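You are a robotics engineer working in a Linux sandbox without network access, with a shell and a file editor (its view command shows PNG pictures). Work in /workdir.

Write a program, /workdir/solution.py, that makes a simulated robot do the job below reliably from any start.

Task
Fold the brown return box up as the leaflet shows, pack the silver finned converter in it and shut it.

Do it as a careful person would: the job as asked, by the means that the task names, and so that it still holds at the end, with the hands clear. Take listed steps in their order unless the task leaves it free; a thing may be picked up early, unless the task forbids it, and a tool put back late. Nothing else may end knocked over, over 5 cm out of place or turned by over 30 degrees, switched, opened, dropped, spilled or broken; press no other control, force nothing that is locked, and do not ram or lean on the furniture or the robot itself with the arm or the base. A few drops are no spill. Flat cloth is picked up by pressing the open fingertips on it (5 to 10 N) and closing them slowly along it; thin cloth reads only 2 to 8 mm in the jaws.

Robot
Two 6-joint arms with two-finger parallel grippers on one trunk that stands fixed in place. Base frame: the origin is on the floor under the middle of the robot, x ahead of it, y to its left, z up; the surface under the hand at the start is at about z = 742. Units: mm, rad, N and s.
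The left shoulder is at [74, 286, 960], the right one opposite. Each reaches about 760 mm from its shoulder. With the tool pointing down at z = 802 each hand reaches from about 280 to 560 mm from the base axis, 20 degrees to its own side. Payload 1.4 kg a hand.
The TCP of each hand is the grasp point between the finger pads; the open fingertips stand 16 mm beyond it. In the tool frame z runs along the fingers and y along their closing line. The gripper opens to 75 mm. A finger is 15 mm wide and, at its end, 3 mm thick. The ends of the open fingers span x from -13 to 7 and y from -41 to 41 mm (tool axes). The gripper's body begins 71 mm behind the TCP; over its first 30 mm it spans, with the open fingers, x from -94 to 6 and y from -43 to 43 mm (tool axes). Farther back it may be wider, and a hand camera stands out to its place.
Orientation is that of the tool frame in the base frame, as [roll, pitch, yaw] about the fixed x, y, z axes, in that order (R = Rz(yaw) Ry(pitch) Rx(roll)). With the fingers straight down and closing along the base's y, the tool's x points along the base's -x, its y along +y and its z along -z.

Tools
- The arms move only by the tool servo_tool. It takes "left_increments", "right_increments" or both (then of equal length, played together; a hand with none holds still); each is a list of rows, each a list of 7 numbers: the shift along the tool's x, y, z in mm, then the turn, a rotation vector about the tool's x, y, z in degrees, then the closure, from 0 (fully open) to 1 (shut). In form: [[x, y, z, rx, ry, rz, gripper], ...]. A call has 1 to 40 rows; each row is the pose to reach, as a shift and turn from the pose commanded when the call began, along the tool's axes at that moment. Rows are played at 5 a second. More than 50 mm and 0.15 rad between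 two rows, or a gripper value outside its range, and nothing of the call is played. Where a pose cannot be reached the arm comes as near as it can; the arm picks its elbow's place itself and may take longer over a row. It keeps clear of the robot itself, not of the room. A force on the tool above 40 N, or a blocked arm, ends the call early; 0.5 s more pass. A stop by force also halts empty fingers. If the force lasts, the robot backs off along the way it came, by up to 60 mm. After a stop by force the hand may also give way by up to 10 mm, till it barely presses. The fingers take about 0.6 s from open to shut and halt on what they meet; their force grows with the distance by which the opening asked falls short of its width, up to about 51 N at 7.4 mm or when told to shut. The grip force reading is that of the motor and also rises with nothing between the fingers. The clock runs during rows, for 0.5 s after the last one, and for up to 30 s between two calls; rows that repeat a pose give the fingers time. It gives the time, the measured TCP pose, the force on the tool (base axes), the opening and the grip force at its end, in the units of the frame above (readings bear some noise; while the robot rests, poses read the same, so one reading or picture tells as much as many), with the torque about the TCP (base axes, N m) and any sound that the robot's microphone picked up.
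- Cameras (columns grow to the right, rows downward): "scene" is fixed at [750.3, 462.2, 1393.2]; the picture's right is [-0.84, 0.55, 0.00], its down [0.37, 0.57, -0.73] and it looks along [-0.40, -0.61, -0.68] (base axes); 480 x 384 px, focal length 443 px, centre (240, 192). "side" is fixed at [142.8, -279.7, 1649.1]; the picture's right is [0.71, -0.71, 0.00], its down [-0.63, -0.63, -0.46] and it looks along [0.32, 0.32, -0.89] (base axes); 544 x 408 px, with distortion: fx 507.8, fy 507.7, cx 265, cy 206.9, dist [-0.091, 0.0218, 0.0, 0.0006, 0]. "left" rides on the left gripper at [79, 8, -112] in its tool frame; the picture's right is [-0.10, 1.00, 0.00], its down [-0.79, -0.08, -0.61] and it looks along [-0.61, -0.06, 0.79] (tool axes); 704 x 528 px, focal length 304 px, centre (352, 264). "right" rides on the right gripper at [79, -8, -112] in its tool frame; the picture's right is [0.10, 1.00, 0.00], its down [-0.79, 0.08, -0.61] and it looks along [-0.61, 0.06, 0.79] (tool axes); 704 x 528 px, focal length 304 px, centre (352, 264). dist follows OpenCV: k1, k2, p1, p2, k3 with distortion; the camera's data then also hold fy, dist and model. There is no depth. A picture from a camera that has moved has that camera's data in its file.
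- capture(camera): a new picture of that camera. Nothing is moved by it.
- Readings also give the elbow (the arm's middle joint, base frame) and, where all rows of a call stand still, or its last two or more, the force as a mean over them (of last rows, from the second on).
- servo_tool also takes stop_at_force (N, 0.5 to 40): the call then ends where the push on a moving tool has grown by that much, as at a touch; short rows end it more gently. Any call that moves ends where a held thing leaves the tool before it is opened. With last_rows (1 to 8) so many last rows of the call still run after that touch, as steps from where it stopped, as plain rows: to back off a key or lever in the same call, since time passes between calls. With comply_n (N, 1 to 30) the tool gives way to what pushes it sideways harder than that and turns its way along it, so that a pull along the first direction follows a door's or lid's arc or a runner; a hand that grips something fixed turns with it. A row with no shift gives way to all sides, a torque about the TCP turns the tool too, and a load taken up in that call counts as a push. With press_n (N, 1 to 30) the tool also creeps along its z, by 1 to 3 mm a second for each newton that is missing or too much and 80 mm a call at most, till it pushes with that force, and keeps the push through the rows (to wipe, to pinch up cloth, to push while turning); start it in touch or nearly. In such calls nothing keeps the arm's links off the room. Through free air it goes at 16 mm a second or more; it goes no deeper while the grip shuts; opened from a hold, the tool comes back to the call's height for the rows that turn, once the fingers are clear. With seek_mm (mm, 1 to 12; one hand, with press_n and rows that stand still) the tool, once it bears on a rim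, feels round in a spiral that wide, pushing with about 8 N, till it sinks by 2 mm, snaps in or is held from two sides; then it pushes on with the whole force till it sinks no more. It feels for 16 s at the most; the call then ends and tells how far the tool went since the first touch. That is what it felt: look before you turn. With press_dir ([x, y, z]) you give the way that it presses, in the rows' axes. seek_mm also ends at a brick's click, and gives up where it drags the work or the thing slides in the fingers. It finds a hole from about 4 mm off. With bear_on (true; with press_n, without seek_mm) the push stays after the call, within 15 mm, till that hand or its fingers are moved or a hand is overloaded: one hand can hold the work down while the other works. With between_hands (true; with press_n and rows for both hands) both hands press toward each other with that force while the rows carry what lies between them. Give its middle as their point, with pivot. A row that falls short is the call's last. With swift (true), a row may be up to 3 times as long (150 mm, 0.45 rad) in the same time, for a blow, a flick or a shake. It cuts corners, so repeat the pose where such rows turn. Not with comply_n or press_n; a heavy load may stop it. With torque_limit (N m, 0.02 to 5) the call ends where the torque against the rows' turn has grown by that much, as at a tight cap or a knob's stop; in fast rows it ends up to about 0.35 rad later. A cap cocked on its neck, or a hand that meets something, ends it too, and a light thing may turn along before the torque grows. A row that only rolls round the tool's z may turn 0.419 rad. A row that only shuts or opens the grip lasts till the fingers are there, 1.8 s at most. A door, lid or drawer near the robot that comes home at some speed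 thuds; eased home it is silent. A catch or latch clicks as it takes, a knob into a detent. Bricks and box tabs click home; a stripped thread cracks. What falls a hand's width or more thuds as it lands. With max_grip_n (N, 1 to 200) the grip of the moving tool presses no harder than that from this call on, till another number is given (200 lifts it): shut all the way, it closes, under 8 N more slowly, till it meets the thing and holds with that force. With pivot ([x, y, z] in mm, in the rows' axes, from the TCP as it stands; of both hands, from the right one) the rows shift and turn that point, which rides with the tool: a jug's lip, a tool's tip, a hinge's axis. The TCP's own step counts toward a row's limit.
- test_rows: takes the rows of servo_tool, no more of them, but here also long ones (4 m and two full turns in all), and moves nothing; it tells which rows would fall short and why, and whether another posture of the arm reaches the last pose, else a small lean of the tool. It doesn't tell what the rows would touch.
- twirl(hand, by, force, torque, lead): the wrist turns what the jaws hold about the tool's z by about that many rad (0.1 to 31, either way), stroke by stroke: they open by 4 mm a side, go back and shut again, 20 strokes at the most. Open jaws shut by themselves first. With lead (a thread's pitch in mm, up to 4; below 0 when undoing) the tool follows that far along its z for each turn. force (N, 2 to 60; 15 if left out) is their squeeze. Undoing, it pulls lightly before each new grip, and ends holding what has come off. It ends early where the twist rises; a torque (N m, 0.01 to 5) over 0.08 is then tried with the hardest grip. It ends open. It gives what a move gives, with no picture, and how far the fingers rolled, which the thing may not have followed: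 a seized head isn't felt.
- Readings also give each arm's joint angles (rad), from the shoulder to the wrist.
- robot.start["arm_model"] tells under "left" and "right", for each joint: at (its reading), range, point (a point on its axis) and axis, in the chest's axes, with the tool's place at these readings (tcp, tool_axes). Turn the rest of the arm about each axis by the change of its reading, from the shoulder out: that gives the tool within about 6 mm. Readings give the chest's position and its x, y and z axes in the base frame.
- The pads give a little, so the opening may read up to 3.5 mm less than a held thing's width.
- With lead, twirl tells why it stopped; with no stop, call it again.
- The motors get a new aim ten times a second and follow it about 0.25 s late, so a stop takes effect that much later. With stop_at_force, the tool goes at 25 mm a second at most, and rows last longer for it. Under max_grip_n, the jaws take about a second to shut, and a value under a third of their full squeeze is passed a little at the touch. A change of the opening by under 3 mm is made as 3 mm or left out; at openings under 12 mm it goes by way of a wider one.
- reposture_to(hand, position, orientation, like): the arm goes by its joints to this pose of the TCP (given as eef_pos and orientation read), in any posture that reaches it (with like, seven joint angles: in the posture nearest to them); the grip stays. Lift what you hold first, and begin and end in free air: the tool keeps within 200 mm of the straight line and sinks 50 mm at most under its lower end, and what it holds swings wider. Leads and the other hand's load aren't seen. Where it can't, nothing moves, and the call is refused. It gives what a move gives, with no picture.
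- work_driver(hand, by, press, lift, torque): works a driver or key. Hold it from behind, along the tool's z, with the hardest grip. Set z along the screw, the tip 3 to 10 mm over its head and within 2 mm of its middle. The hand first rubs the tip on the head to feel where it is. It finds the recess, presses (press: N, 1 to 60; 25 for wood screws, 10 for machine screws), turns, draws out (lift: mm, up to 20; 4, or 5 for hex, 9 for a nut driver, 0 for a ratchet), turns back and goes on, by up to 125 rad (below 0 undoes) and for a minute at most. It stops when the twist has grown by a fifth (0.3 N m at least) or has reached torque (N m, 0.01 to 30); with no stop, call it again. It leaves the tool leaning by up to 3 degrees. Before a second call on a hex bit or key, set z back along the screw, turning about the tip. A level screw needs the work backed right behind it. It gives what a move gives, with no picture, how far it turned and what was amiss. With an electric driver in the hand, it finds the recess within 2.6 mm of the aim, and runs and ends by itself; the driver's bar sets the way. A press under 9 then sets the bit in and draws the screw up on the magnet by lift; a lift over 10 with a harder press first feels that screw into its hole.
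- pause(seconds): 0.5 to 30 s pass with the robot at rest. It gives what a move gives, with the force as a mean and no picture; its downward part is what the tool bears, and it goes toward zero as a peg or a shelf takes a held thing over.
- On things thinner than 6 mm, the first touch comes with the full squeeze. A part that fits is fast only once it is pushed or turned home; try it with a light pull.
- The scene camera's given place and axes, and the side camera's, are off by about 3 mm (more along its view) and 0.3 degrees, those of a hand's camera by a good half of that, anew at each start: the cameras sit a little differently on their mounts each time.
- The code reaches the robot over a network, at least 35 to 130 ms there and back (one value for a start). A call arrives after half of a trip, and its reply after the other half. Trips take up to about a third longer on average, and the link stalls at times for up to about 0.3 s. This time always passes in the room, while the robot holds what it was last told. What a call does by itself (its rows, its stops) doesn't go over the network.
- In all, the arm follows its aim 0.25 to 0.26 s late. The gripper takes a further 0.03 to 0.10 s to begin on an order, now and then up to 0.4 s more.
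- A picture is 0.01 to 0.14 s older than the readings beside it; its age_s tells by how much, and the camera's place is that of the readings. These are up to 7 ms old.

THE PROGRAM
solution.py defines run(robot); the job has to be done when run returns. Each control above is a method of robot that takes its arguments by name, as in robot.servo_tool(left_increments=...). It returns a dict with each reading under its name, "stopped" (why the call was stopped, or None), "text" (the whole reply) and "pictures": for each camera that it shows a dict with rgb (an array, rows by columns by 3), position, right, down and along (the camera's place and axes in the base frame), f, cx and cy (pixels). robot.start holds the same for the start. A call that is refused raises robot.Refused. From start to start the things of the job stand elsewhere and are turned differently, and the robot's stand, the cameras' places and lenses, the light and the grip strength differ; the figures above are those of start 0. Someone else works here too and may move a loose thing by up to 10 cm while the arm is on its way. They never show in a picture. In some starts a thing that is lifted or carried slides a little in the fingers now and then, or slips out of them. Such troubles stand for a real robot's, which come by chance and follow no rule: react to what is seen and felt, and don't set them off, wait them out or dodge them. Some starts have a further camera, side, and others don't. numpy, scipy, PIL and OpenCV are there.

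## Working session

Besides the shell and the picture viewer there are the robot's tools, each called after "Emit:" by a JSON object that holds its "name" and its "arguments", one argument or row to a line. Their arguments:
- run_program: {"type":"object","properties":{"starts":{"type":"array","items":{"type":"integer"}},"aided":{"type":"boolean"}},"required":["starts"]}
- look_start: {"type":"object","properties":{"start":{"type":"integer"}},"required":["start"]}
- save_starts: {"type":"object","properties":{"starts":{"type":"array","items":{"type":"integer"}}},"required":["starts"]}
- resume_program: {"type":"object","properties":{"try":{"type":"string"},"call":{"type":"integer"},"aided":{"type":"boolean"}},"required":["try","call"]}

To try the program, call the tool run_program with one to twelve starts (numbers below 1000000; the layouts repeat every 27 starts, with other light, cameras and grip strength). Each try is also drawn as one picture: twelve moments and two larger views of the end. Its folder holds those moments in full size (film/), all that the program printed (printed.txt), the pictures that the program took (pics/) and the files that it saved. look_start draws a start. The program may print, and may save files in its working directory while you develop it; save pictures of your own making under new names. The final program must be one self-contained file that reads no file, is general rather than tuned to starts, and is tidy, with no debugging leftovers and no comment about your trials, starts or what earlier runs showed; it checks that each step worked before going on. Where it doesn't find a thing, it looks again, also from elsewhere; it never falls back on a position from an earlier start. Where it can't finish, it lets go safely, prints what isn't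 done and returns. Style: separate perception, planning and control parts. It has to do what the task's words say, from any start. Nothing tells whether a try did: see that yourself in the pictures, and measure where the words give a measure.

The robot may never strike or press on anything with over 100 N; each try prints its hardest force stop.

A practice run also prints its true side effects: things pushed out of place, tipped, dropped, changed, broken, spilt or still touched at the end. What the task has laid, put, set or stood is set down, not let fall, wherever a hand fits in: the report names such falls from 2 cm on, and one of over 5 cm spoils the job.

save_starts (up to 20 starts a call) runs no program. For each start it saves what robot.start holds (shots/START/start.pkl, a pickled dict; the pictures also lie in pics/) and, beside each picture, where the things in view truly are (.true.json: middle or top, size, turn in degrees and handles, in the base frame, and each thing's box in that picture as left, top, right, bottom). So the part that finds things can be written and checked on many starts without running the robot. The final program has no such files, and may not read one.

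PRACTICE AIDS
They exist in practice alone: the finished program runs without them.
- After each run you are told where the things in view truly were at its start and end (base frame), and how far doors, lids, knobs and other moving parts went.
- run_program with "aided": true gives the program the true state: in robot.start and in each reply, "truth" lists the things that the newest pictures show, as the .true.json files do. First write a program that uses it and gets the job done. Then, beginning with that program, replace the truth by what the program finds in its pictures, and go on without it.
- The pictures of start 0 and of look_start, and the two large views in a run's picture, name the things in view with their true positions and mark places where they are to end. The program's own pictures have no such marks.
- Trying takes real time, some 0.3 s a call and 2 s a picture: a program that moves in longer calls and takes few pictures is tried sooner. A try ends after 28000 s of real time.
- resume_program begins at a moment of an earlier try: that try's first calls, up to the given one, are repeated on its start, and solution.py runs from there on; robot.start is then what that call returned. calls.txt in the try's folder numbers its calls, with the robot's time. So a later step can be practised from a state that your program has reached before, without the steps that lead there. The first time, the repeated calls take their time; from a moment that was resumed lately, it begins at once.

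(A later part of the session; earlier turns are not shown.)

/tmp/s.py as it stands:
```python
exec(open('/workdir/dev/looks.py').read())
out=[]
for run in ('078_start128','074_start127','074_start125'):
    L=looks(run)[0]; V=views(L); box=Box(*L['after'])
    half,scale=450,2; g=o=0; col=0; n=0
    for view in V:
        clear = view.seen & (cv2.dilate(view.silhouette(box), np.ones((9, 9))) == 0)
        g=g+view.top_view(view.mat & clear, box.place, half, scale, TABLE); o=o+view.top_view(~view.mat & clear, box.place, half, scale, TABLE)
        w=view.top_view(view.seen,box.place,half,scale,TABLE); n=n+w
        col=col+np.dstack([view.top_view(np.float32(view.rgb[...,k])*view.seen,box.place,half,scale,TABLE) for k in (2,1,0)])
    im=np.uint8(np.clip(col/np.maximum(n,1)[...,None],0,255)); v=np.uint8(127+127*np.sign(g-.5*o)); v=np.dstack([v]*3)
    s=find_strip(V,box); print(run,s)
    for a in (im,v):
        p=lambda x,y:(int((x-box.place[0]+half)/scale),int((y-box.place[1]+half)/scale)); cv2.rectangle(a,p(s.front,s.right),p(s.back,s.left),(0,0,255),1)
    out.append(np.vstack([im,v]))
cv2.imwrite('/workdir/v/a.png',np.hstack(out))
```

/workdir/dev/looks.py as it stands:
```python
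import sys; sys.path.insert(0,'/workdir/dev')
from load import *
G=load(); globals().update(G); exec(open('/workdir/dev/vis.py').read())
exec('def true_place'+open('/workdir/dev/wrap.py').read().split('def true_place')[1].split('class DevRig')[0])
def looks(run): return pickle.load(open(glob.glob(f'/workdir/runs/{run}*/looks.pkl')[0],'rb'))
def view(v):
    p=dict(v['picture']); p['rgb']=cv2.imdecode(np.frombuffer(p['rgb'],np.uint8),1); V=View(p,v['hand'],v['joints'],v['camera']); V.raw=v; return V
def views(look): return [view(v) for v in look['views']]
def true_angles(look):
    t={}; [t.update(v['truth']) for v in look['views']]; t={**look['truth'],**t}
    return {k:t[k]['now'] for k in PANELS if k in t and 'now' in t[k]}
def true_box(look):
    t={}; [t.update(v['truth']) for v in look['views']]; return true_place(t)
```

View /workdir/v/a.png

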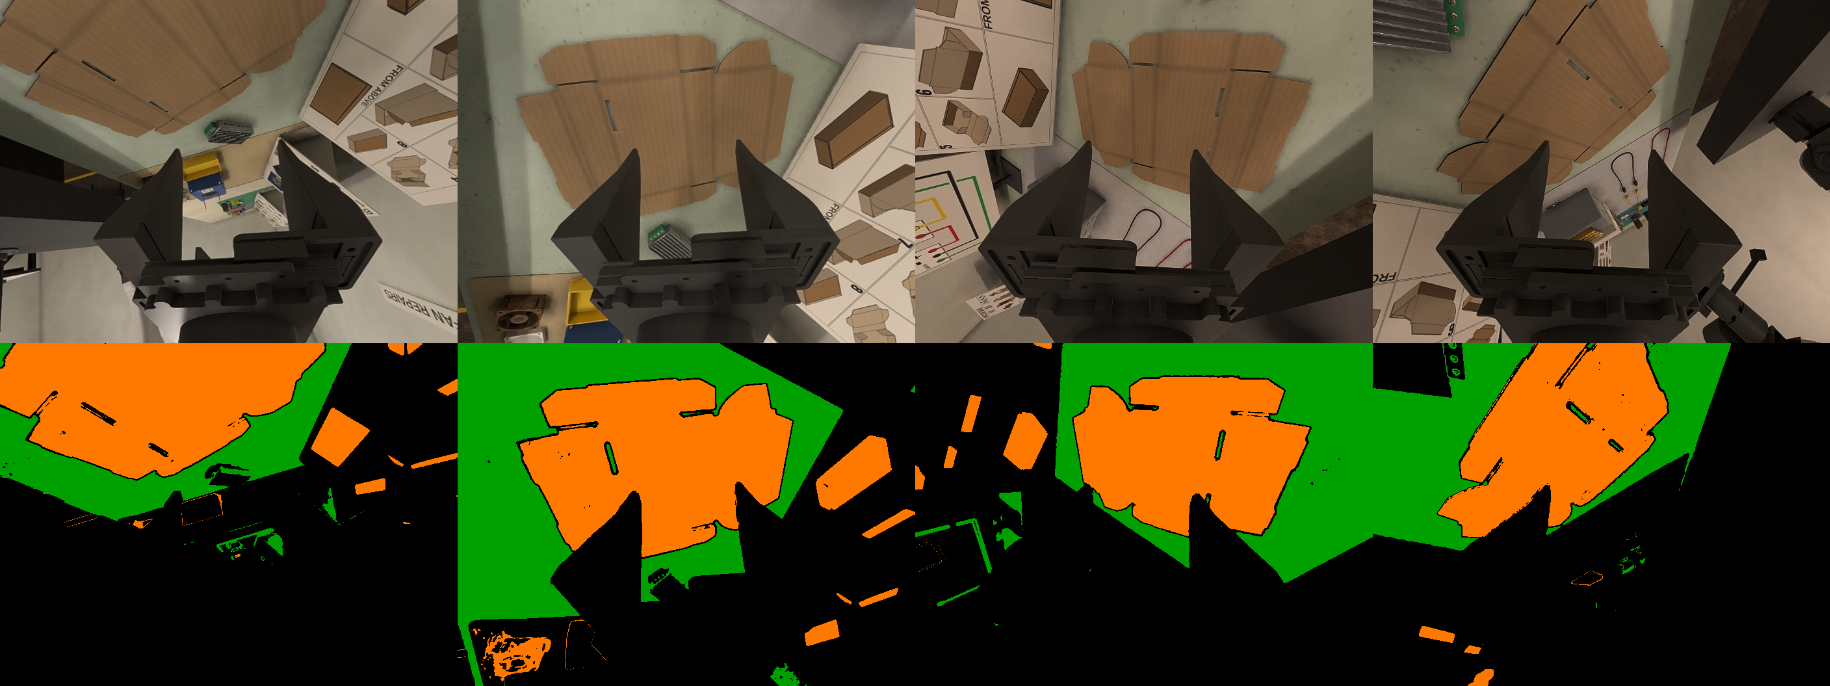

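```bash
cd /workdir; sed -i 's/for view in V:/for vw in V:/; s/view\.\(seen\|silhouette\|top_view\|mat\|rgb\)/vw.\1/g' /tmp/s.py; python /tmp/s.py | cut -c1-40
```

```text
078_start128 Strip(front=np.float64(144.
074_start127 Strip(front=np.float64(144.
074_start125 Strip(front=np.float64(143.
```

View /workdir/v/a.png

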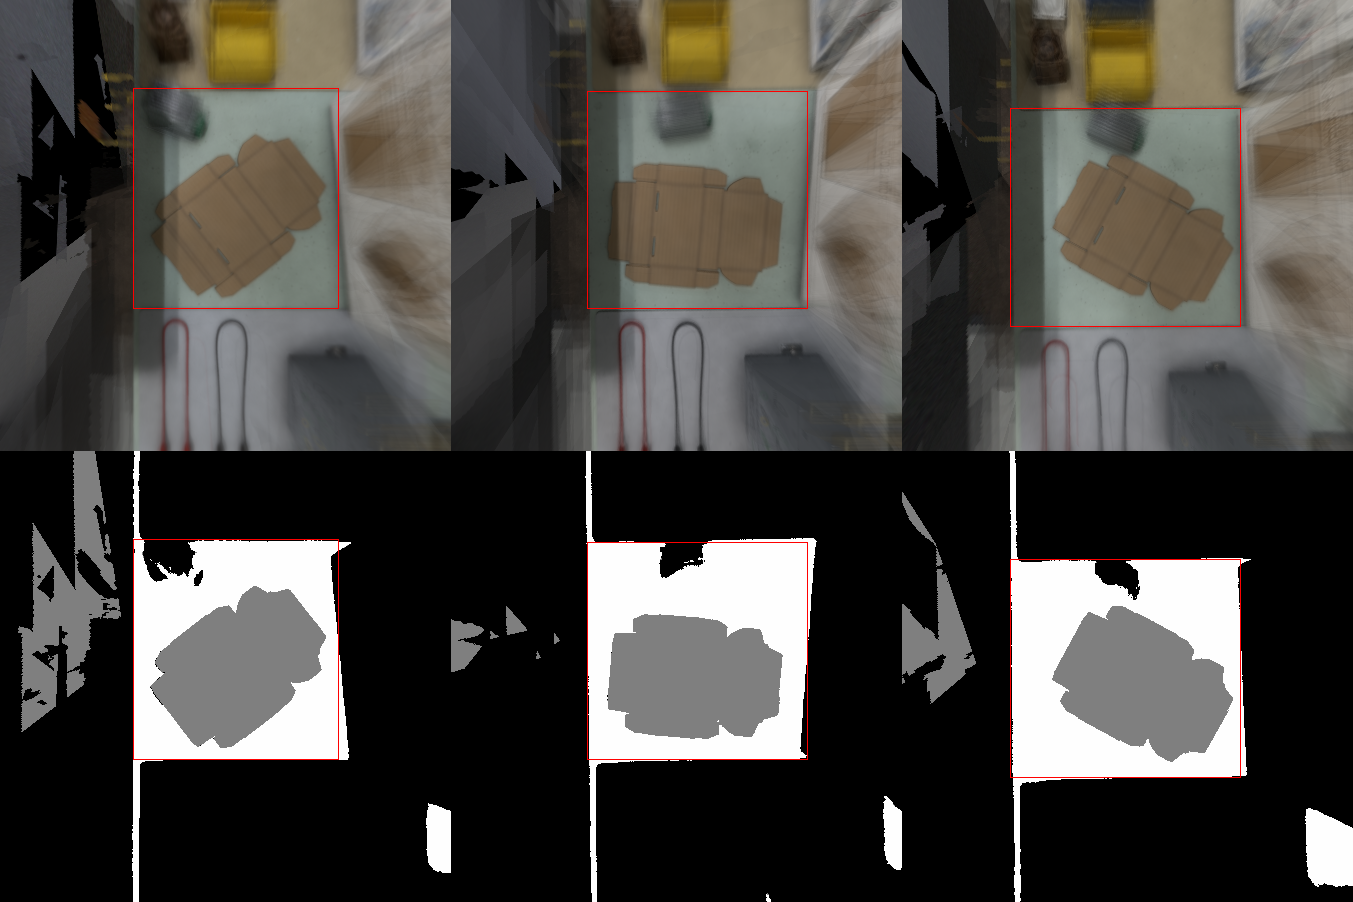

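```bash
cd /workdir && wc -l src/*.py && cat src/1_head.py && cat src/2_models.py
```

```text
   126 src/1_head.py
   281 src/2_models.py
   359 src/3_perception.py
   253 src/4_control.py
   607 src/5_planning.py
   502 src/6_job.py
  2128 total
"""Fold the brown return box, pack the silver finned converter in it and shut it.

The parts of this file, in their order:
  geometry    poses and rotations
  models      the arms' kinematics and the shape of the box
  perception  finding the box, the free strip and the converter in the hand cameras' pictures
  control     moving the soft arms to true poses, with forces fed forward
  planning    where the work is done, and the aims that the fingers go through
  the job     the steps, each checked before the next one begins

Lengths are in mm and forces in N. Angles are in degrees, except those of the joints.
"""
import re
from dataclasses import dataclass, field, replace
from functools import cached_property, partial
from itertools import combinations, product

import cv2
import numpy as np
from numpy.linalg import inv, norm
from scipy.ndimage import map_coordinates
from scipy.spatial import cKDTree
from scipy.spatial.transform import Rotation

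TABLE = 740.0
HANDS = ("left", "right")
SIDE_OF = {"left": 1, "right": -1}
OTHER = {"left": "right", "right": "left"}
WIDE_OPEN = 75.0
DEG = np.pi / 180


class Trouble(Exception):
    """Something went wrong that a new look and a new attempt may put right."""


# ------------------------------------------------------------------------------------- geometry

def pose(rotation, position=(0, 0, 0)):
    T = np.eye(4)
    T[:3, :3], T[:3, 3] = rotation, position
    return T


def shift(position):
    return pose(np.eye(3), position)


def rodrigues(axis, radians):
    x, y, z = axis
    K = np.array([[0, -z, y], [z, 0, -x], [-y, x, 0]])
    return np.eye(3) + np.sin(radians) * K + (1 - np.cos(radians)) * K @ K


def rx(angle):
    return rodrigues((1, 0, 0), angle * DEG)


def ry(angle):
    return rodrigues((0, 1, 0), angle * DEG)


def rz(angle):
    return rodrigues((0, 0, 1), angle * DEG)


def cos_sin(angle):
    return np.cos(angle * DEG), np.sin(angle * DEG)


def wrap(angle, period=360):
    return (angle + period / 2) % period - period / 2


def rotation_vector(R):
    w = np.array([R[2, 1] - R[1, 2], R[0, 2] - R[2, 0], R[1, 0] - R[0, 1]]) / 2
    sin, cos = norm(w), (np.trace(R) - 1) / 2
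    if cos < -0.9:
        return Rotation.from_matrix(R).as_rotvec()
    return w if sin < 1e-9 else w / sin * np.arctan2(sin, cos)


def nearest_rotation(M):
    U, _, V = np.linalg.svd(M)
    return U @ V


def twist(x):
    """The pose of a shift x[:3] and a rotation vector x[3:]."""
    return pose(Rotation.from_rotvec(x[3:]).as_matrix(), x[:3])


def apply(T, points):
    return np.asarray(points, float) @ T[:3, :3].T + T[:3, 3]


def pose_gap(A, B):
    """The shift and the rotation vector that take B to A, in base axes."""
    return np.r_[A[:3, 3] - B[:3, 3], rotation_vector(A[:3, :3] @ B[:3, :3].T)]


def on_table(place):
    """The frame of something that lies on the table at a place (x, y, yaw)."""
    return pose(rz(place[2]), (place[0], place[1], TABLE))


def place_of(T):
    return np.array([T[0, 3], T[1, 3], np.arctan2(T[1, 0], T[0, 0]) / DEG])


def near(a, b, distance, angle):
    """Whether two places are within that distance and angle of each other."""
    return norm(np.subtract(a[:2], b[:2])) < distance and abs(wrap(a[2] - b[2])) < angle


def gauss_newton(residuals, x, sigma, noise, rounds=4):
    """Robust least squares with a prior of zero mean and spread sigma; gives x and its information matrix."""
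    for _ in range(rounds):
        r = residuals(x)
        J = np.array([(residuals(x + 1e-3 * step) - r) / 1e-3 for step in np.diag(sigma)]).T
        weight = 1 / (noise ** 2 + r ** 2)
        H = J.T @ (J * weight[:, None]) + np.eye(len(x))
        x = x - sigma * np.linalg.solve(H, J.T @ (weight * r) + x / sigma)
    return x, H / np.outer(sigma, sigma)


# --------------------------------------------------------------------------------------- models

DOWN = np.diag([-1.0, 1.0, -1.0])
FINGERTIPS = shift((0, 0, 16))
MOVING_JOINTS = [0, 1, 3, 4, 5, 6]
LEAST_ELBOW_BEND = 0.33
POSE_WEIGHTS = np.array([1, 1, 1, 200, 200, 200.0])


def read_pose(reply, hand):
    return pose(Rotation.from_euler("xyz", reply[hand + "_orientation"]).as_matrix(), reply[hand + "_eef_pos"])


def camera_pose(picture):
    axes = np.array([picture["right"], picture["down"], picture["along"]]).T
    return pose(nearest_rotation(axes), picture["position"])


def camera_mount(side):
    axes = [[-0.0978 * side, -0.7869, -0.6093], [0.9952, -0.0773 * side, -0.0596 * side], [0, -0.6123, 0.7906]]
    return pose(nearest_rotation(np.array(axes)), (79.05, 7.6 * side, -112.15))


class Chain:
    """An arm's kinematics as the robot itself reckons them."""

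    def __init__(self, start, hand):
        model = start["arm_model"][hand]
        chest = pose(np.array(start["chest axes"]).T, start["chest position"])
        self.rest = np.array(model["at"])[MOVING_JOINTS]
        self.low, self.high = np.array(model["range"])[MOVING_JOINTS].T
        self.low[2] = max(self.low[2], LEAST_ELBOW_BEND)
        self.points = apply(chest, model["point"])[MOVING_JOINTS]
        axes = np.array(model["axis"])[MOVING_JOINTS] @ chest[:3, :3].T
        self.axes = axes / norm(axes, axis=1)[:, None]
        self.tool = chest @ pose(nearest_rotation(np.array(model["tool_axes"]).T), model["tcp"])

    def frames(self, joints):
        """The TCP's pose, and a point on each joint's axis and its direction."""
        R, t, points, axes = np.eye(3), np.zeros(3), [], []
        for point, axis, turn in zip(self.points, self.axes, joints - self.rest):
            points.append(R @ point + t)
            axes.append(R @ axis)
            R = R @ rodrigues(axis, turn)
            t = points[-1] - R @ point
        return pose(R, t) @ self.tool, np.array(points), np.array(axes)

    def tcp(self, joints):
        return self.frames(joints)[0]

    def solve(self, target, joints, margin=-0.1, frames=None):
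        """Joint angles near the given ones that reach the target, and how far they fall short of it."""
        low, high = self.low + margin, self.high - margin
        joints = np.clip(joints, low, high)
        for _ in range(40):
            T, points, axes = (frames or self.frames)(joints)
            gap = pose_gap(target, T) * POSE_WEIGHTS
            if norm(gap) < 0.03:
                break
            J = np.vstack([np.cross(axes, T[:3, 3] - points).T, axes.T]) * POSE_WEIGHTS[:, None]
            step = np.linalg.solve(J.T @ J + 25 * np.eye(6), J.T @ gap)
            blocked = np.where(step > 0, joints >= high, joints <= low)
            if blocked.any():
                J[:, blocked] = 0
                step = np.linalg.solve(J.T @ J + 400 * np.eye(6), J.T @ gap)
                if norm(step) < 1e-4:
                    break
            joints = np.clip(joints + step / max(1, np.abs(step).max() / 0.4), low, high)
        return joints, norm(gap)


class ArmModel:
    """Where a hand's camera and fingertips truly are at given joint readings.

    The errors are, in this order: joint offsets, the pose of the arm's foot, the pose of the camera
    on its mount, joint gains and the lengths of the two long links."""

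    SPREAD = np.r_[[3 * DEG] * 6, 8, 8, 4, [0.7 * DEG] * 3, 1.5, 1.5, 3, [0.3 * DEG] * 3, [0.4 * DEG] * 6, 1, 1]
    USUAL = np.array([0.7, 0.7, 1.4, 0.8, 1.5, 0.0])

    def __init__(self, start, hand):
        self.chain = Chain(start, hand)
        self.mount = camera_mount(SIDE_OF[hand])
        self.errors = np.zeros(len(self.SPREAD))
        self.tips_in_camera = inv(self.mount) @ FINGERTIPS

    def camera_frames(self, joints, errors):
        T, points, axes = self.chain.frames(joints + errors[:6] + errors[18:24] * (joints - self.USUAL))
        links = np.diff(points[1:4], axis=0)
        T[:3, 3] += errors[24:] @ (links / norm(links, axis=1)[:, None])
        foot = shift((400, 0, TABLE)) @ twist(errors[6:12]) @ shift((-400, 0, -TABLE))
        return foot @ T @ self.mount @ twist(errors[12:18]), points, axes

    def camera(self, joints, errors=None):
        return self.camera_frames(joints, self.errors if errors is None else errors)[0]

    def frames(self, joints):
        T, points, axes = self.camera_frames(joints, self.errors)
        return T @ self.tips_in_camera, points, axes

    def tips(self, joints):
        return self.frames(joints)[0]

    def solve(self, target, joints, margin, tolerance=0.5):
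        """The joint readings at which the fingertips are at the target, or None."""
        joints, short = self.chain.solve(target, joints, margin, self.frames)
        return joints if short < tolerance else None

    def posture(self, target, margin, tolerance=0.5):
        """The same, with no regard to where the arm is now."""
        for roll in (0, -1.6, 1.6):
            joints = self.solve(target, np.array([0, 0.9, 1.0, 1.0, 1.57, roll]), margin, tolerance)
            if joints is not None:
                return joints
        return None


# The box's frame: the origin is under the middle of the base, u runs from the front wall to the
# back wall and v to the left. Outlines are those of the flat blank and run anticlockwise.
CARD = 3.0
EDGE_SPACING = 6
MAP_CORNER = np.array([-140, -130])


def flipped(outline):
    return [(u, -v) for u, v in outline[::-1]]


def mirrored(half):
    return half + flipped(half)


SIDE = [(45.7, 81.5), (45.7, 119.5), (-45.7, 119.5), (-45.7, 81.5)]
FRONT_EAR = [(-45.7, 84.5), (-45.7, 117.5), (-74, 117.5), (-94, 107.5), (-94, 84.5)]
BACK_EAR = [(91.5, 84.5), (91.5, 107.5), (71.3, 117.5), (45.7, 117.5), (45.7, 84.5)]
WING = [(168.7, 77), (157.3, 107), (127, 107), (113.9, 100.6), (104.7, 94.3), (98.6, 88.3), (95.2, 83.3), (93.5, 77)]
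SLOT = [(-39.7, 26.6), (-44, 26.6), (-44, 62.6), (-39.7, 62.6)]
# name: the panel it hangs on, a point on the crease, the crease's axis (folding inward is positive), outline
PANELS = {
    "base": (None, None, None, mirrored([(49, 81.5), (-49, 81.5)])),
    "left side": ("base", (0, 81.5), (1, 0), SIDE),
    "right side": ("base", (0, -81.5), (-1, 0), flipped(SIDE)),
    "left front ear": ("left side", (-45.7, 0), (0, 1), FRONT_EAR),
    "right front ear": ("right side", (-45.7, 0), (0, 1), flipped(FRONT_EAR)),
    "left back ear": ("left side", (45.7, 0), (0, -1), BACK_EAR),
    "right back ear": ("right side", (45.7, 0), (0, -1), flipped(BACK_EAR)),
    "front wall": ("base", (-49, 0), (0, 1), mirrored([(-49, 81.5), (-54, 83), (-87, 83)])),
    "wall top": ("front wall", (-87, 0), (0, 1), mirrored([(-87, 78.5), (-94, 78.5)])),
    "inner wall": ("wall top", (-94, 0), (0, 1),
                   mirrored([(-94, 78.5), (-129, 75.6), (-129, 62), (-132, 60), (-132, 29), (-129, 27)])),
    "back wall": ("base", (49, 0), (0, -1), mirrored([(87, 81.5), (49, 81.5)])),
    "lid": ("back wall", (87, 0), (0, -1),
            mirrored([(175.5, 78), (168.7, 78), (168.7, 77), (93.5, 77), (93.5, 78), (87, 78)])),
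    "left wing": ("lid", (0, 77), (1, 0), WING),
    "right wing": ("lid", (0, -77), (-1, 0), flipped(WING)),
    "flap": ("lid", (175, 0), (0, -1), mirrored([(205, 60.5), (175, 72.5)])),
}
FRONT = ("front wall", "wall top", "inner wall")
BACK = ("back wall", "lid", "flap")
FOLD_RANGES = {
    "left side": (0, 100), "right side": (0, 100), "left front ear": (0, 140), "right front ear": (0, 140),
    "left back ear": (-95, 115), "right back ear": (-95, 115), "front wall": (0, 92), "wall top": (0, 100), "inner wall": (0, 110),
    "back wall": (0, 92), "lid": (-8, 100), "left wing": (0, 112), "right wing": (0, 112), "flap": (0, 110),
}
OUTLINES = {name: np.array(panel[3], np.float32) for name, panel in PANELS.items()}


def at_height(points, z):
    return np.c_[points, np.full(len(points), z)]


@dataclass(frozen=True)
class Box:
    """Where the box lies, as (x, y, yaw), and how far each panel is folded on its crease."""

    place: np.ndarray
    angles: dict = field(default_factory=lambda: dict.fromkeys(PANELS, 0.0))

    @property
    def frame(self):
        return on_table(self.place)

    def at(self, place):
        return replace(self, place=np.array(place, float))

    def folded(self, angles):
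        return replace(self, angles={**self.angles, **angles})

    @cached_property
    def panels(self):
        """For each panel, the pose that takes its points in the flat blank to where they are now."""
        frames = {"base": self.frame}
        for name, (parent, point, axis, _) in list(PANELS.items())[1:]:
            R, hinge = rodrigues((*axis, 0), self.angles[name] * DEG), np.array([*point, CARD / 2])
            frames[name] = frames[parent] @ pose(R, hinge - R @ hinge)
        return frames

    def edges_seen_from(self, eye):
        """The points of the cut edges and folded creases that no panel hides from the eye, and their directions."""
        number, points, faces, normals, on_crease = PANEL_EDGES
        frames = np.array(list(self.panels.values()))
        R, t = frames[:, :3, :3], frames[:, :3, 3]
        eyes = np.einsum("pji,pj->pi", R, eye - t)
        rays, sharp = eyes[number] - points, np.abs(list(self.angles.values()))[number] > 20
        face_shows, cut_shows = (rays * faces).sum(1) > 0, (rays * normals).sum(1) > 0
        shows = np.where(on_crease, face_shows & sharp, face_shows | cut_shows)
        number, points, normals = number[shows], points[shows], normals[shows]
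        placed = np.einsum("nij,nj->ni", R[number], points) + t[number]
        local = (placed - t[:, None]) @ R
        share = (CARD / 2 - local[..., 2]) / (eyes[:, None, 2] - local[..., 2] + 1e-9)
        panel, point = np.nonzero((share > 0.008) & (share < 1))
        hits = local[panel, point, :2] + share[panel, point, None] * (eyes[panel, :2] - local[panel, point, :2])
        u, v = np.clip(hits - MAP_CORNER + 0.5, 0, np.array(PANEL_MAP.shape[::-1]) - 1).astype(int).T
        clear = np.ones(len(placed), bool)
        clear[point[(PANEL_MAP[v, u] == panel) & (panel != number[point])]] = False
        return placed[clear], np.einsum("nij,nj->ni", R[number], normals[:, [1, 0, 2]] * (-1, 1, 0))[clear]


def inside(outline, point):
    return cv2.pointPolygonTest(np.float32(outline), (float(point[0]), float(point[1])), False) >= 0


def outline_points(outline, spacing):
    """Points along an outline, the directions that lead out of it there, and whether the blank ends there."""
    for a, b in zip(outline, np.roll(outline, -1, 0)):
        length = norm(b - a)
        along = (b - a) / length
        normal = np.array([along[1], -along[0]])
        for point in a + np.arange(2, length - 1.5, spacing)[:, None] * along:
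            beyond = [point + 1.5 * normal, point + 3.5 * normal]
            in_slot = inside(SLOT, np.r_[beyond[0][0], abs(beyond[0][1])])
            yield point, normal, in_slot or not any(inside(other, p) for other in OUTLINES.values() for p in beyond)


def blank_edges():
    """Points along the free edges of the flat blank, and the directions that lead off the card there."""
    outlines = [*OUTLINES.values(), np.array(SLOT), np.array(flipped(SLOT))]
    points, normals = zip(*[(point, normal) for outline in outlines for point, normal, free in outline_points(outline, 3) if free])
    return np.array(points), at_height(normals, 0)


def panel_edges():
    """Points on the creases and cut edges of both faces of all panels.

    Gives the panels' numbers, the points, the normals of the face and of the edge there, and which lie on creases."""
    rows = []
    for number, (name, (parent, hinge, axis, _)) in enumerate(PANELS.items()):
        for point, normal, _ in outline_points(OUTLINES[name], EDGE_SPACING):
            on_crease = parent is not None and abs((point - hinge) @ (axis[1], -axis[0])) < 0.1
            carries = any(panel[0] == name and inside(OUTLINES[child], point + 1.5 * normal) for child, panel in PANELS.items())
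            if not carries:
                rows += [(number, (*point, z), (0, 0, face), (*normal, 0), on_crease) for z, face in ((0, -1), (CARD, 1))]
    return [np.array(column) for column in zip(*rows)]


def panel_map():
    """The panel's number at each millimetre of the flat blank, counted from MAP_CORNER, or -1."""
    numbers = np.full((260, 360), -1, np.int8)
    for number, outline in enumerate(OUTLINES.values()):
        cv2.fillPoly(numbers, [np.int32(np.round(outline - MAP_CORNER))], number)
    return numbers


def panel_points(spacing=12):
    """Points spread evenly over each panel."""
    grid = np.mgrid[-126:205:spacing, -114:120:spacing].reshape(2, -1).T
    return {name: at_height(grid[[inside(outline, p) for p in grid]], CARD / 2) for name, outline in OUTLINES.items()}


def carried_area(name):
    """The area of a panel and of all that hangs on it."""
    return cv2.contourArea(OUTLINES[name]) + sum(carried_area(child) for child, panel in PANELS.items() if panel[0] == name)


CARRIED_AREA = {name: carried_area(name) for name in PANELS}
EDGE_POINTS, EDGE_NORMALS = blank_edges()
PANEL_POINTS = panel_points()
PANEL_EDGES = panel_edges()
PANEL_MAP = panel_map()
```

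```bash
cd /workdir && cat src/3_perception.py
```

```text
# ----------------------------------------------------------------------------------- perception

GRIPPER_BODY = np.s_[455:520, 260:440]
CONVERTER = np.array([88.0, 50.0, 24.0])
FIN_PITCH = 6.9
MAT_WARMTH = -0.02
CONVERTER_SCORE = 1.8
CLOSE_FIT, FAIR_FIT, POOR_FIT = 0.025, 0.04, 0.08
FAINT_EDGE, EDGE_DOUBT, EDGE_WEIGHT = 0.025, 0.3, 9
SURPRISE_WEIGHT = 0.03


def blur(image, sigma):
    return cv2.GaussianBlur(np.float32(image), (0, 0), sigma)


def sample(image, pixels, order=1):
    return map_coordinates(image, [pixels[..., 1], pixels[..., 0]], order=order)


def shares(pixels, lengths, sigma=3.0):
    """The length of edge that each pixel stands for, so that edges which fall together count once."""
    i, j = cKDTree(pixels).query_pairs(3 * sigma, output_type="ndarray").T
    overlap = np.exp(-0.5 * ((pixels[i] - pixels[j]) ** 2).sum(1) / sigma ** 2)
    crowd = lengths + np.bincount(np.r_[i, j], np.r_[overlap * lengths[j], overlap * lengths[i]], len(pixels))
    return lengths / np.maximum(crowd / (sigma * np.sqrt(2 * np.pi)), 1)


def tints(rgb):
    """Each pixel's warmth (red against blue), greenness and brightness."""
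    red, green, blue = np.log(blur(rgb, 1.2)).transpose(2, 0, 1)
    return red - blue, green - (red + blue) / 2, np.exp(green)


def white_balanced(rgb):
    """Balanced roughly on the grey body of the gripper, then finely on the green mat if enough of that shows."""
    grey = rgb[GRIPPER_BODY].mean((0, 1))
    rgb = rgb * (grey.mean() / grey)
    warmth, greenness, light = tints(rgb)
    mat = (np.abs(warmth + 0.05) < 0.17) & (greenness > 0.04) & (light > 1.5 * grey.mean())
    cast = np.median(warmth[mat]) - MAT_WARMTH if mat.sum() > 5000 else 0.0
    return rgb * np.exp(np.float32([-0.5, 0, 0.5]) * cast), grey.mean()


class View:
    """A hand camera's picture, sorted by colour."""

    def __init__(self, picture, hand, joints, camera):
        self.hand, self.joints, self.camera = hand, joints, camera
        self.focal, self.centre = picture["f"], np.array([picture["cx"], picture["cy"]]) - 0.5
        rgb, grey = white_balanced(np.float32(picture["rgb"]) + 1)
        self.rgb = np.float16(rgb)
        self.height, self.width = rgb.shape[:2]
        warmth, greenness, light = tints(rgb)
        mat = (np.abs(warmth) < 0.15) & (greenness > 0.04) & (light > 1.5 * grey)
        light /= np.percentile(light[mat], 70) if mat.sum() > 2000 else 3.8 * grey
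        neutral = (np.abs(warmth) < 0.2) & (greenness < 0.04)
        dark = (warmth < 0.25) & (light < 0.42) & ~mat
        _, blobs = cv2.connectedComponents(cv2.morphologyEx(np.uint8(dark), cv2.MORPH_OPEN, np.ones((3, 3))))
        own = (blobs == np.bincount(blobs[GRIPPER_BODY].ravel()).argmax()) & dark
        self.seen = cv2.dilate(np.uint8(own), np.ones((7, 7))) == 0
        self.mat = mat & self.seen
        self.grey = neutral & self.seen
        brown = (warmth > np.interp(light, (0.18, 0.28), (0.56, 0.39))) & (warmth < 0.9)
        self.card = brown & (np.abs(greenness - 0.05) < 0.08) & (light > 0.08)
        self.clear_of_hands = cv2.dilate(np.uint8(dark & (cv2.dilate(np.uint8(self.card), np.ones((3, 3))) == 0)), np.ones((7, 7))) == 0
        self.bare = self.mat | (self.seen & (warmth < 0.2) & (light > 0.55))
        self.evidence = np.int8(self.card) - np.int8(self.bare)

    def pixels(self, points):
        """Where points given in the camera's frame show."""
        return points[..., :2] / np.maximum(points[..., 2:], 1.0) * self.focal + self.centre

    def project(self, points):
        return self.pixels(apply(inv(self.camera), points))

    def silhouette(self, box):
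        mask = np.zeros((self.height, self.width), np.uint8)
        to_camera = inv(self.camera)
        for name, frame in box.panels.items():
            corners = apply(to_camera @ frame, np.vstack([at_height(OUTLINES[name], z) for z in (0, CARD)]))
            if corners[:, 2].min() > 20:
                cv2.fillConvexPoly(mask, cv2.convexHull(np.int32(np.round(self.pixels(corners) * 16))), 1, shift=4)
        return cv2.erode(mask, np.ones((3, 3)))

    @cached_property
    def edges(self):
        """How clearly an edge runs through each pixel: as a vector at twice its normal's angle, and whether that can be told."""
        light = np.log(blur(np.float32(self.rgb).mean(-1), 0.9) + 8)
        slope = (cv2.Sobel(light, cv2.CV_32F, 1, 0) + 1j * cv2.Sobel(light, cv2.CV_32F, 0, 1)) / 8
        doubled = slope ** 2 / (np.abs(slope) ** 2 + FAINT_EDGE ** 2)
        return blur(np.dstack([doubled.real, doubled.imag, np.ones_like(light)]) * self.clear_of_hands[..., None], 0.8)

    def agreement(self, box):
        """The pixels of card, less those of bare ground, that the box would cover, and the edges found where it has its own."""
        mask = self.silhouette(box)
        points, directions = box.edges_seen_from(self.camera[:3, 3])
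        pixels = self.project(points)
        along = (self.project(points + EDGE_SPACING * directions) - pixels) @ (1, 1j)
        cos, sin, known = cv2.remap(self.edges, np.float32(pixels[None]), None, cv2.INTER_LINEAR)[0].T
        found = -((cos - 1j * sin) * along ** 2).real / (np.abs(along) ** 2 + 1e-6) - EDGE_DOUBT * known
        return cv2.mean(self.evidence, mask)[0] * cv2.countNonZero(mask) + EDGE_WEIGHT * found @ shares(pixels, np.abs(along))

    def top_view(self, image, centre, half, scale, z, yaw=0):
        """The image laid onto the level z round a centre; columns run along the yaw, `scale` mm apart."""
        plane = inv(self.camera) @ pose(rz(yaw), (*centre[:2], z))
        lens = np.array([[self.focal, 0, self.centre[0]], [0, self.focal, self.centre[1]], [0, 0, 1]])
        H = lens @ plane[:3, [0, 1, 3]] @ [[scale, 0, -half], [0, scale, -half], [0, 0, 1]]
        size = int(2 * half / scale) + 1
        laid = cv2.warpPerspective(np.float32(image), H, (size, size), flags=cv2.INTER_LINEAR | cv2.WARP_INVERSE_MAP)
        steps = np.arange(size)
        return laid * (H[2, 0] * steps + H[2, 1] * steps[:, None] + H[2, 2] > 20)


def search_box(views, box, distance, angle):
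    """The best place for the box, folded as it is, within that distance and angle of where it was."""
    frames = box.at((0, 0, 0)).panels
    points = np.vstack([apply(frames[name], spread[::2]) for name, spread in PANEL_POINTS.items()])
    offsets = at_height(box.place[:2] + np.mgrid[-distance:distance + 1:10, -distance:distance + 1:10].reshape(2, -1).T, 0)
    images = [np.pad(blur(view.evidence, 2), 1) for view in views]
    candidates = []
    for yaw in box.place[2] + np.arange(-angle, angle + 1, 6):
        scores = 0
        for view, image in zip(views, images):
            local = np.float32(apply(inv(view.camera), points @ rz(yaw).T)) + np.float32(offsets @ view.camera[:3, :3])[:, None]
            pixels = np.clip(view.pixels(local) + 1.5, 0, (view.width + 1, view.height + 1)).astype(int)
            scores = scores + image[pixels[..., 1], pixels[..., 0]].sum(1)
        candidates.append((scores.max(), (*offsets[scores.argmax(), :2], wrap(yaw))))
    fits = [fit_box(views, box.at(place), steps=(6, 3)) for _, place in sorted(candidates)[-4:]]
    return min(fits, key=lambda fit: misfit(views, fit))


def fit_box(views, box, names=(), steps=(6, 3, 1.5, 0.7, 0.3)):
    """Refine the box's place and the angles of the named panels. Two creases in a row are also tried together."""
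    expected = box.angles
    pairs = [pair for row in (FRONT, BACK) for pair in combinations(row, 2) if set(pair) <= set(names)]

    def score(candidate):
        surprise = sum(np.log1p(abs(candidate.angles[name] - expected[name]) / 25) * CARRIED_AREA[name] for name in names)
        return sum(view.agreement(candidate) for view in views) - SURPRISE_WEIGHT * surprise

    def moved(box, change, way):
        return box.at(box.place + change * way)

    def refolded(box, change, ways):
        return box.folded({name: np.clip(box.angles[name] + change * way, *FOLD_RANGES[name]) for name, way in ways.items()})

    slides = [partial(moved, way=way) for way in np.diag([1, 1, 0.5])]
    folds = [partial(refolded, ways=ways) for ways in [{name: 1.5} for name in names] + [{a: 1.5, b: -1.5} for a, b in pairs]]

    def climb(box, steps, moves):
        best = score(box)
        for step in steps:
            before = None
            while box is not before:
                before = box
                for change, move in product((step, -step), moves):
                    candidate = move(box, change)
                    value = score(candidate)
                    if value > best:
                        box, best = candidate, value
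        return box

    def scan(box, group, step):
        grid = product(*(np.arange(*FOLD_RANGES[name], step) for name in group))
        return max([box] + [box.folded(dict(zip(group, angles))) for angles in grid], key=score)

    box = climb(box, steps[:3], slides)
    for _ in range(2 if names else 0):
        for name in names:
            box = scan(box, [name], 4.0)
        box = climb(box, steps[1:3], slides + folds)
        for pair in pairs:
            if misfit(views, box) > CLOSE_FIT:
                box = max(box, climb(scan(box, pair, 7.0), steps[1:3], slides + folds), key=score)
    return climb(box, steps[3:], slides + folds)


def find_box(views, box, names):
    """The box as the views show it, or None. Unless it fits where it was, it is sought all round, and other panels may have moved."""
    found = fit_box(views, box, names)
    if misfit(views, found) > FAIR_FIT:
        found = min(found, fit_box(views, search_box(views, box, 130, 60), names), key=partial(misfit, views))
    if misfit(views, found) > FAIR_FIT:
        others = fit_box(views, found, [name for name in FOLD_RANGES if name in (*names, "lid") or abs(box.angles[name]) > 10])
        found = others if misfit(views, others) < 0.7 * misfit(views, found) else found
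    return found if misfit(views, found) <= POOR_FIT else None


def misfit(views, box):
    """Bare ground within the box's outline and card just outside it, as a share of the card within."""
    wrong = right = 0
    for view in views:
        mask = view.silhouette(box)
        rim, around = cv2.dilate(mask, np.ones((5, 5))), cv2.dilate(mask, np.ones((27, 27)))
        wrong += view.bare[mask > 0].sum() + view.card[around > rim].sum()
        right += view.card[mask > 0].sum()
    return (wrong + 100) / (right + 1)


def blank_in_camera(view, box):
    """The flat blank's full pose in the camera's frame from its edges, with the information matrix, or None."""
    rgb = blur(view.rgb, 0.7)
    red, green, blue = np.median(rgb[view.card & (view.silhouette(box) > 0)], axis=0)
    off_card = rgb[..., 1] + rgb[..., 2] - (green + blue) / red * rgb[..., 0]
    card, mat = np.float32(view.card), np.float32(view.mat)
    guess, x = inv(view.camera) @ box.frame, np.zeros(6)
    for reach in (20, 12, 6, 3, 3):
        T = twist(x) @ guess
        cut_face_shows = ((inv(T)[:3, 3] - at_height(EDGE_POINTS, 0)) * EDGE_NORMALS).sum(1) > 0
        points = np.c_[EDGE_POINTS, np.where(cut_face_shows, 0, CARD)]
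        pixels = view.pixels(apply(T, points))
        along = view.pixels(apply(T, points + np.cross((0, 0, 1), EDGE_NORMALS))) - pixels
        along /= norm(along, axis=1)[:, None] + 1e-9
        across = np.c_[-along[:, 1], along[:, 0]]
        offsets = np.arange(-reach - 8, reach + 8.1, 0.5)
        lines = pixels[:, None] + offsets[:, None] * across[:, None]
        profile = sum(sample(off_card, lines + a * along[:, None]) for a in (-1.2, 0, 1.2)) / 3
        on_card, on_mat, c = sample(card, lines), sample(mat, lines), np.arange(16, len(offsets) - 16)
        border = (np.maximum(on_card[:, c - 7], on_card[:, c - 15]) > 0.5) & (np.maximum(on_mat[:, c + 5], on_mat[:, c + 8]) > 0.5)
        strength = (profile[:, c + 3] - profile[:, c - 3]) * border * np.exp(-0.5 * (offsets[c] / reach) ** 2)
        found = (strength.max(1) > 0.07 * red) & (np.abs(pixels - view.centre) < view.centre - 8).all(1)
        if found.sum() < 70:
            return None
        window = c[strength.argmax(1)][:, None] + np.arange(-4, 5)
        slope = np.maximum(np.take_along_axis(profile, window + 1, 1) - np.take_along_axis(profile, window - 1, 1), 0) ** 2 + 1e-6
        edges = pixels + ((slope * offsets[window]).sum(1) / slope.sum(1) + 0.15)[:, None] * across

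        def residuals(x):
            return ((view.pixels(apply(twist(x) @ guess, points)) - edges) * across).sum(1)[found]

        x, information = gauss_newton(residuals, x, np.r_[[25] * 3, [0.1] * 3], max(reach / 4, 0.7))
    return (twist(x) @ guess, information) if np.median(np.abs(residuals(x))) < 0.4 else None


def calibrate(models, sightings, place):
    """Fit both arms' errors to sightings (view, blank's pose in the camera, information) of the blank at rest.

    Gives the errors, the blank's place and how far each sighting is off, in units of its own uncertainty."""
    n = len(ArmModel.SPREAD)
    own = {"left": np.arange(n), "right": np.arange(n, 2 * n)}
    sigma = np.r_[ArmModel.SPREAD, ArmModel.SPREAD, 30, 30, 10]
    floor = np.diag(np.r_[[0.35] * 3, [0.06 * DEG] * 3] ** 2)
    x = np.zeros(len(sigma))

    def gap(x, view, seen):
        camera = models[view.hand].camera(view.joints, x[own[view.hand]])
        return pose_gap(inv(camera) @ on_table(place + x[-3:]) @ inv(seen), np.eye(4))

    for turn in range(6):
        H, gradient, misses = np.eye(len(x)), x / sigma, []
        for view, seen, information in sightings:
            whiten = np.linalg.cholesky(inv(2 * inv(information) + floor)).T
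            r, columns = whiten @ gap(x, view, seen), np.r_[own[view.hand], 2 * n:2 * n + 3]
            J = np.array([(whiten @ gap(x + 1e-3 * step, view, seen) - r) / 1e-3 for step in np.diag(sigma)[columns]]).T
            weight = 1 / (1 + r @ r / 25) if turn > 1 else 1.0
            H[np.ix_(columns, columns)] += weight * J.T @ J
            gradient[columns] += weight * J.T @ r
            misses.append(norm(r))
        x = x - sigma * np.linalg.solve(H, gradient)
    return {hand: x[own[hand]] for hand in HANDS}, place + x[-3:], np.array(misses)


def fingertip_pixel(view, guess):
    """Where the end of an open finger shows against a plain light ground, or None."""
    left, top = np.round(guess).astype(int) - (20, 12)
    patch = cv2.resize(np.float32(view.rgb[top:top + 26, left:left + 40]).mean(-1), None, fx=4, fy=4, interpolation=cv2.INTER_CUBIC)
    dark, light = np.percentile(patch[72:], 8), np.median(patch[:40])
    if light < 1.6 * dark or patch[:16].min() < 0.7 * light:
        return None
    _, blobs, stats, _ = cv2.connectedComponentsWithStats(np.uint8(patch < (dark + light) / 2))
    finger = blobs == 1 + stats[1:, cv2.CC_STAT_AREA].argmax()
    widths = finger.sum(1)
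    end = np.argmax(widths >= 10)
    if not 8 < end < 76 or not 22 < widths[end + 16] < 52:
        return None
    return np.array([left + (np.nonzero(finger[end + 4:end + 20])[1].mean() + 0.5) / 4 - 0.5, top + end / 4 - 0.5])


def tips_in_camera(model, views):
    """The fingertips' pose in the camera's frame, from views with the fingers wide open, or None."""
    ends = apply(inv(model.mount), [(6, -39, 16), (6, 39, 16)])
    rounding = np.array([(-0.8, 0.7), (1.3, 0.7)])
    found = []
    for guess in views[0].pixels(ends):
        pixels = [p for p in (fingertip_pixel(view, guess) for view in views) if p is not None]
        if not pixels:
            return None
        found.append(np.median(pixels, axis=0))
    offset, _ = gauss_newton(lambda t: (views[0].pixels(ends + t) + rounding - found).ravel(), np.zeros(3), np.array([2.0, 2, 4]), 0.5)
    return shift(offset) @ inv(model.mount) @ FINGERTIPS


@dataclass(frozen=True)
class Strip:
    """The borders of the free, green strip of the bench."""

    front: float
    back: float
    right: float
    left: float


def best_run(values):
    """The first and the last index of the stretch with the greatest sum."""
    sums = np.r_[0, np.cumsum(values)]
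    end = np.argmax(sums - np.minimum.accumulate(sums))
    return np.array([np.argmin(sums[:end + 1]) - 0.5, end - 0.5])


def find_strip(views, box):
    half, scale = 450, 5
    green = other = 0
    for view in views:
        clear = view.seen & (cv2.dilate(view.silhouette(box), np.ones((9, 9))) == 0)
        green = green + view.top_view(view.mat & clear, box.place, half, scale, TABLE)
        other = other + view.top_view(~view.mat & clear, box.place, half, scale, TABLE)
    votes = np.sign(green - 0.5 * other)
    middle = half // scale
    rows = best_run(votes[:, middle - 15:middle + 35].sum(1))
    columns = best_run(votes[int(rows[0]) + 5:int(rows[1]) - 5].sum(0))
    return Strip(*(box.place[0] - half + scale * columns), *(box.place[1] - half + scale * rows))


def find_converter(views, strip, centre, distance, floor=TABLE):
    """The place of the converter's finned body on the strip, within that distance of the centre, or None."""
    score, place = max(converter_match(view, strip, centre, distance, floor) for view in views)
    return np.array(place) if score > CONVERTER_SCORE else None


def converter_match(view, strip, centre, distance, floor):
    """How well the likeliest place in a view matches the converter, and that place.

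    It shows as a grey oblong on a ground of another colour, ribbed along its length."""
    scale, half, z = 1.5, distance + 75, floor + CONVERTER[2] / 2
    light = np.log(np.float32(view.rgb).mean(-1))
    ribs = np.clip(light - blur(light, 3), -0.15, 0.15) * view.grey
    greyness = np.float32(view.grey) - np.float32(view.seen & ~view.grey)
    steps = np.arange(-half, half + 0.01, scale)
    wave = 2 * np.pi * steps[:, None] / FIN_PITCH
    grid = np.stack(np.meshgrid(steps, steps), -1)
    within = norm(grid, axis=-1) < distance

    def mean(image, margin=0.0):
        return cv2.blur(np.float32(image), tuple(int((side + 2 * margin) / scale) | 1 for side in CONVERTER[:2]))

    def match(yaw):
        grey, pattern = (view.top_view(image, centre, half, scale, z, yaw) for image in (greyness, ribs))
        ribbed = np.hypot(mean(pattern * np.cos(wave), -4), mean(pattern * np.sin(wave), -4))
        contrast = mean(grey) - (mean(grey, 16) * 9840 - mean(grey, 6) * 6200) / 3640
        x, y = (centre[:2] + grid @ rz(yaw)[:2, :2].T).transpose(2, 0, 1)
        scores = (contrast + 40 * ribbed) * (within & (x < strip.back - 25) & (y > strip.right - 55))
        best = np.unravel_index(scores.argmax(), scores.shape)
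        return scores[best], (x[best], y[best], wrap(yaw, 180))

    yaw = max(map(match, range(0, 180, 4)))[1][2]
    return max(map(match, yaw + np.arange(-3, 3.1)))
```

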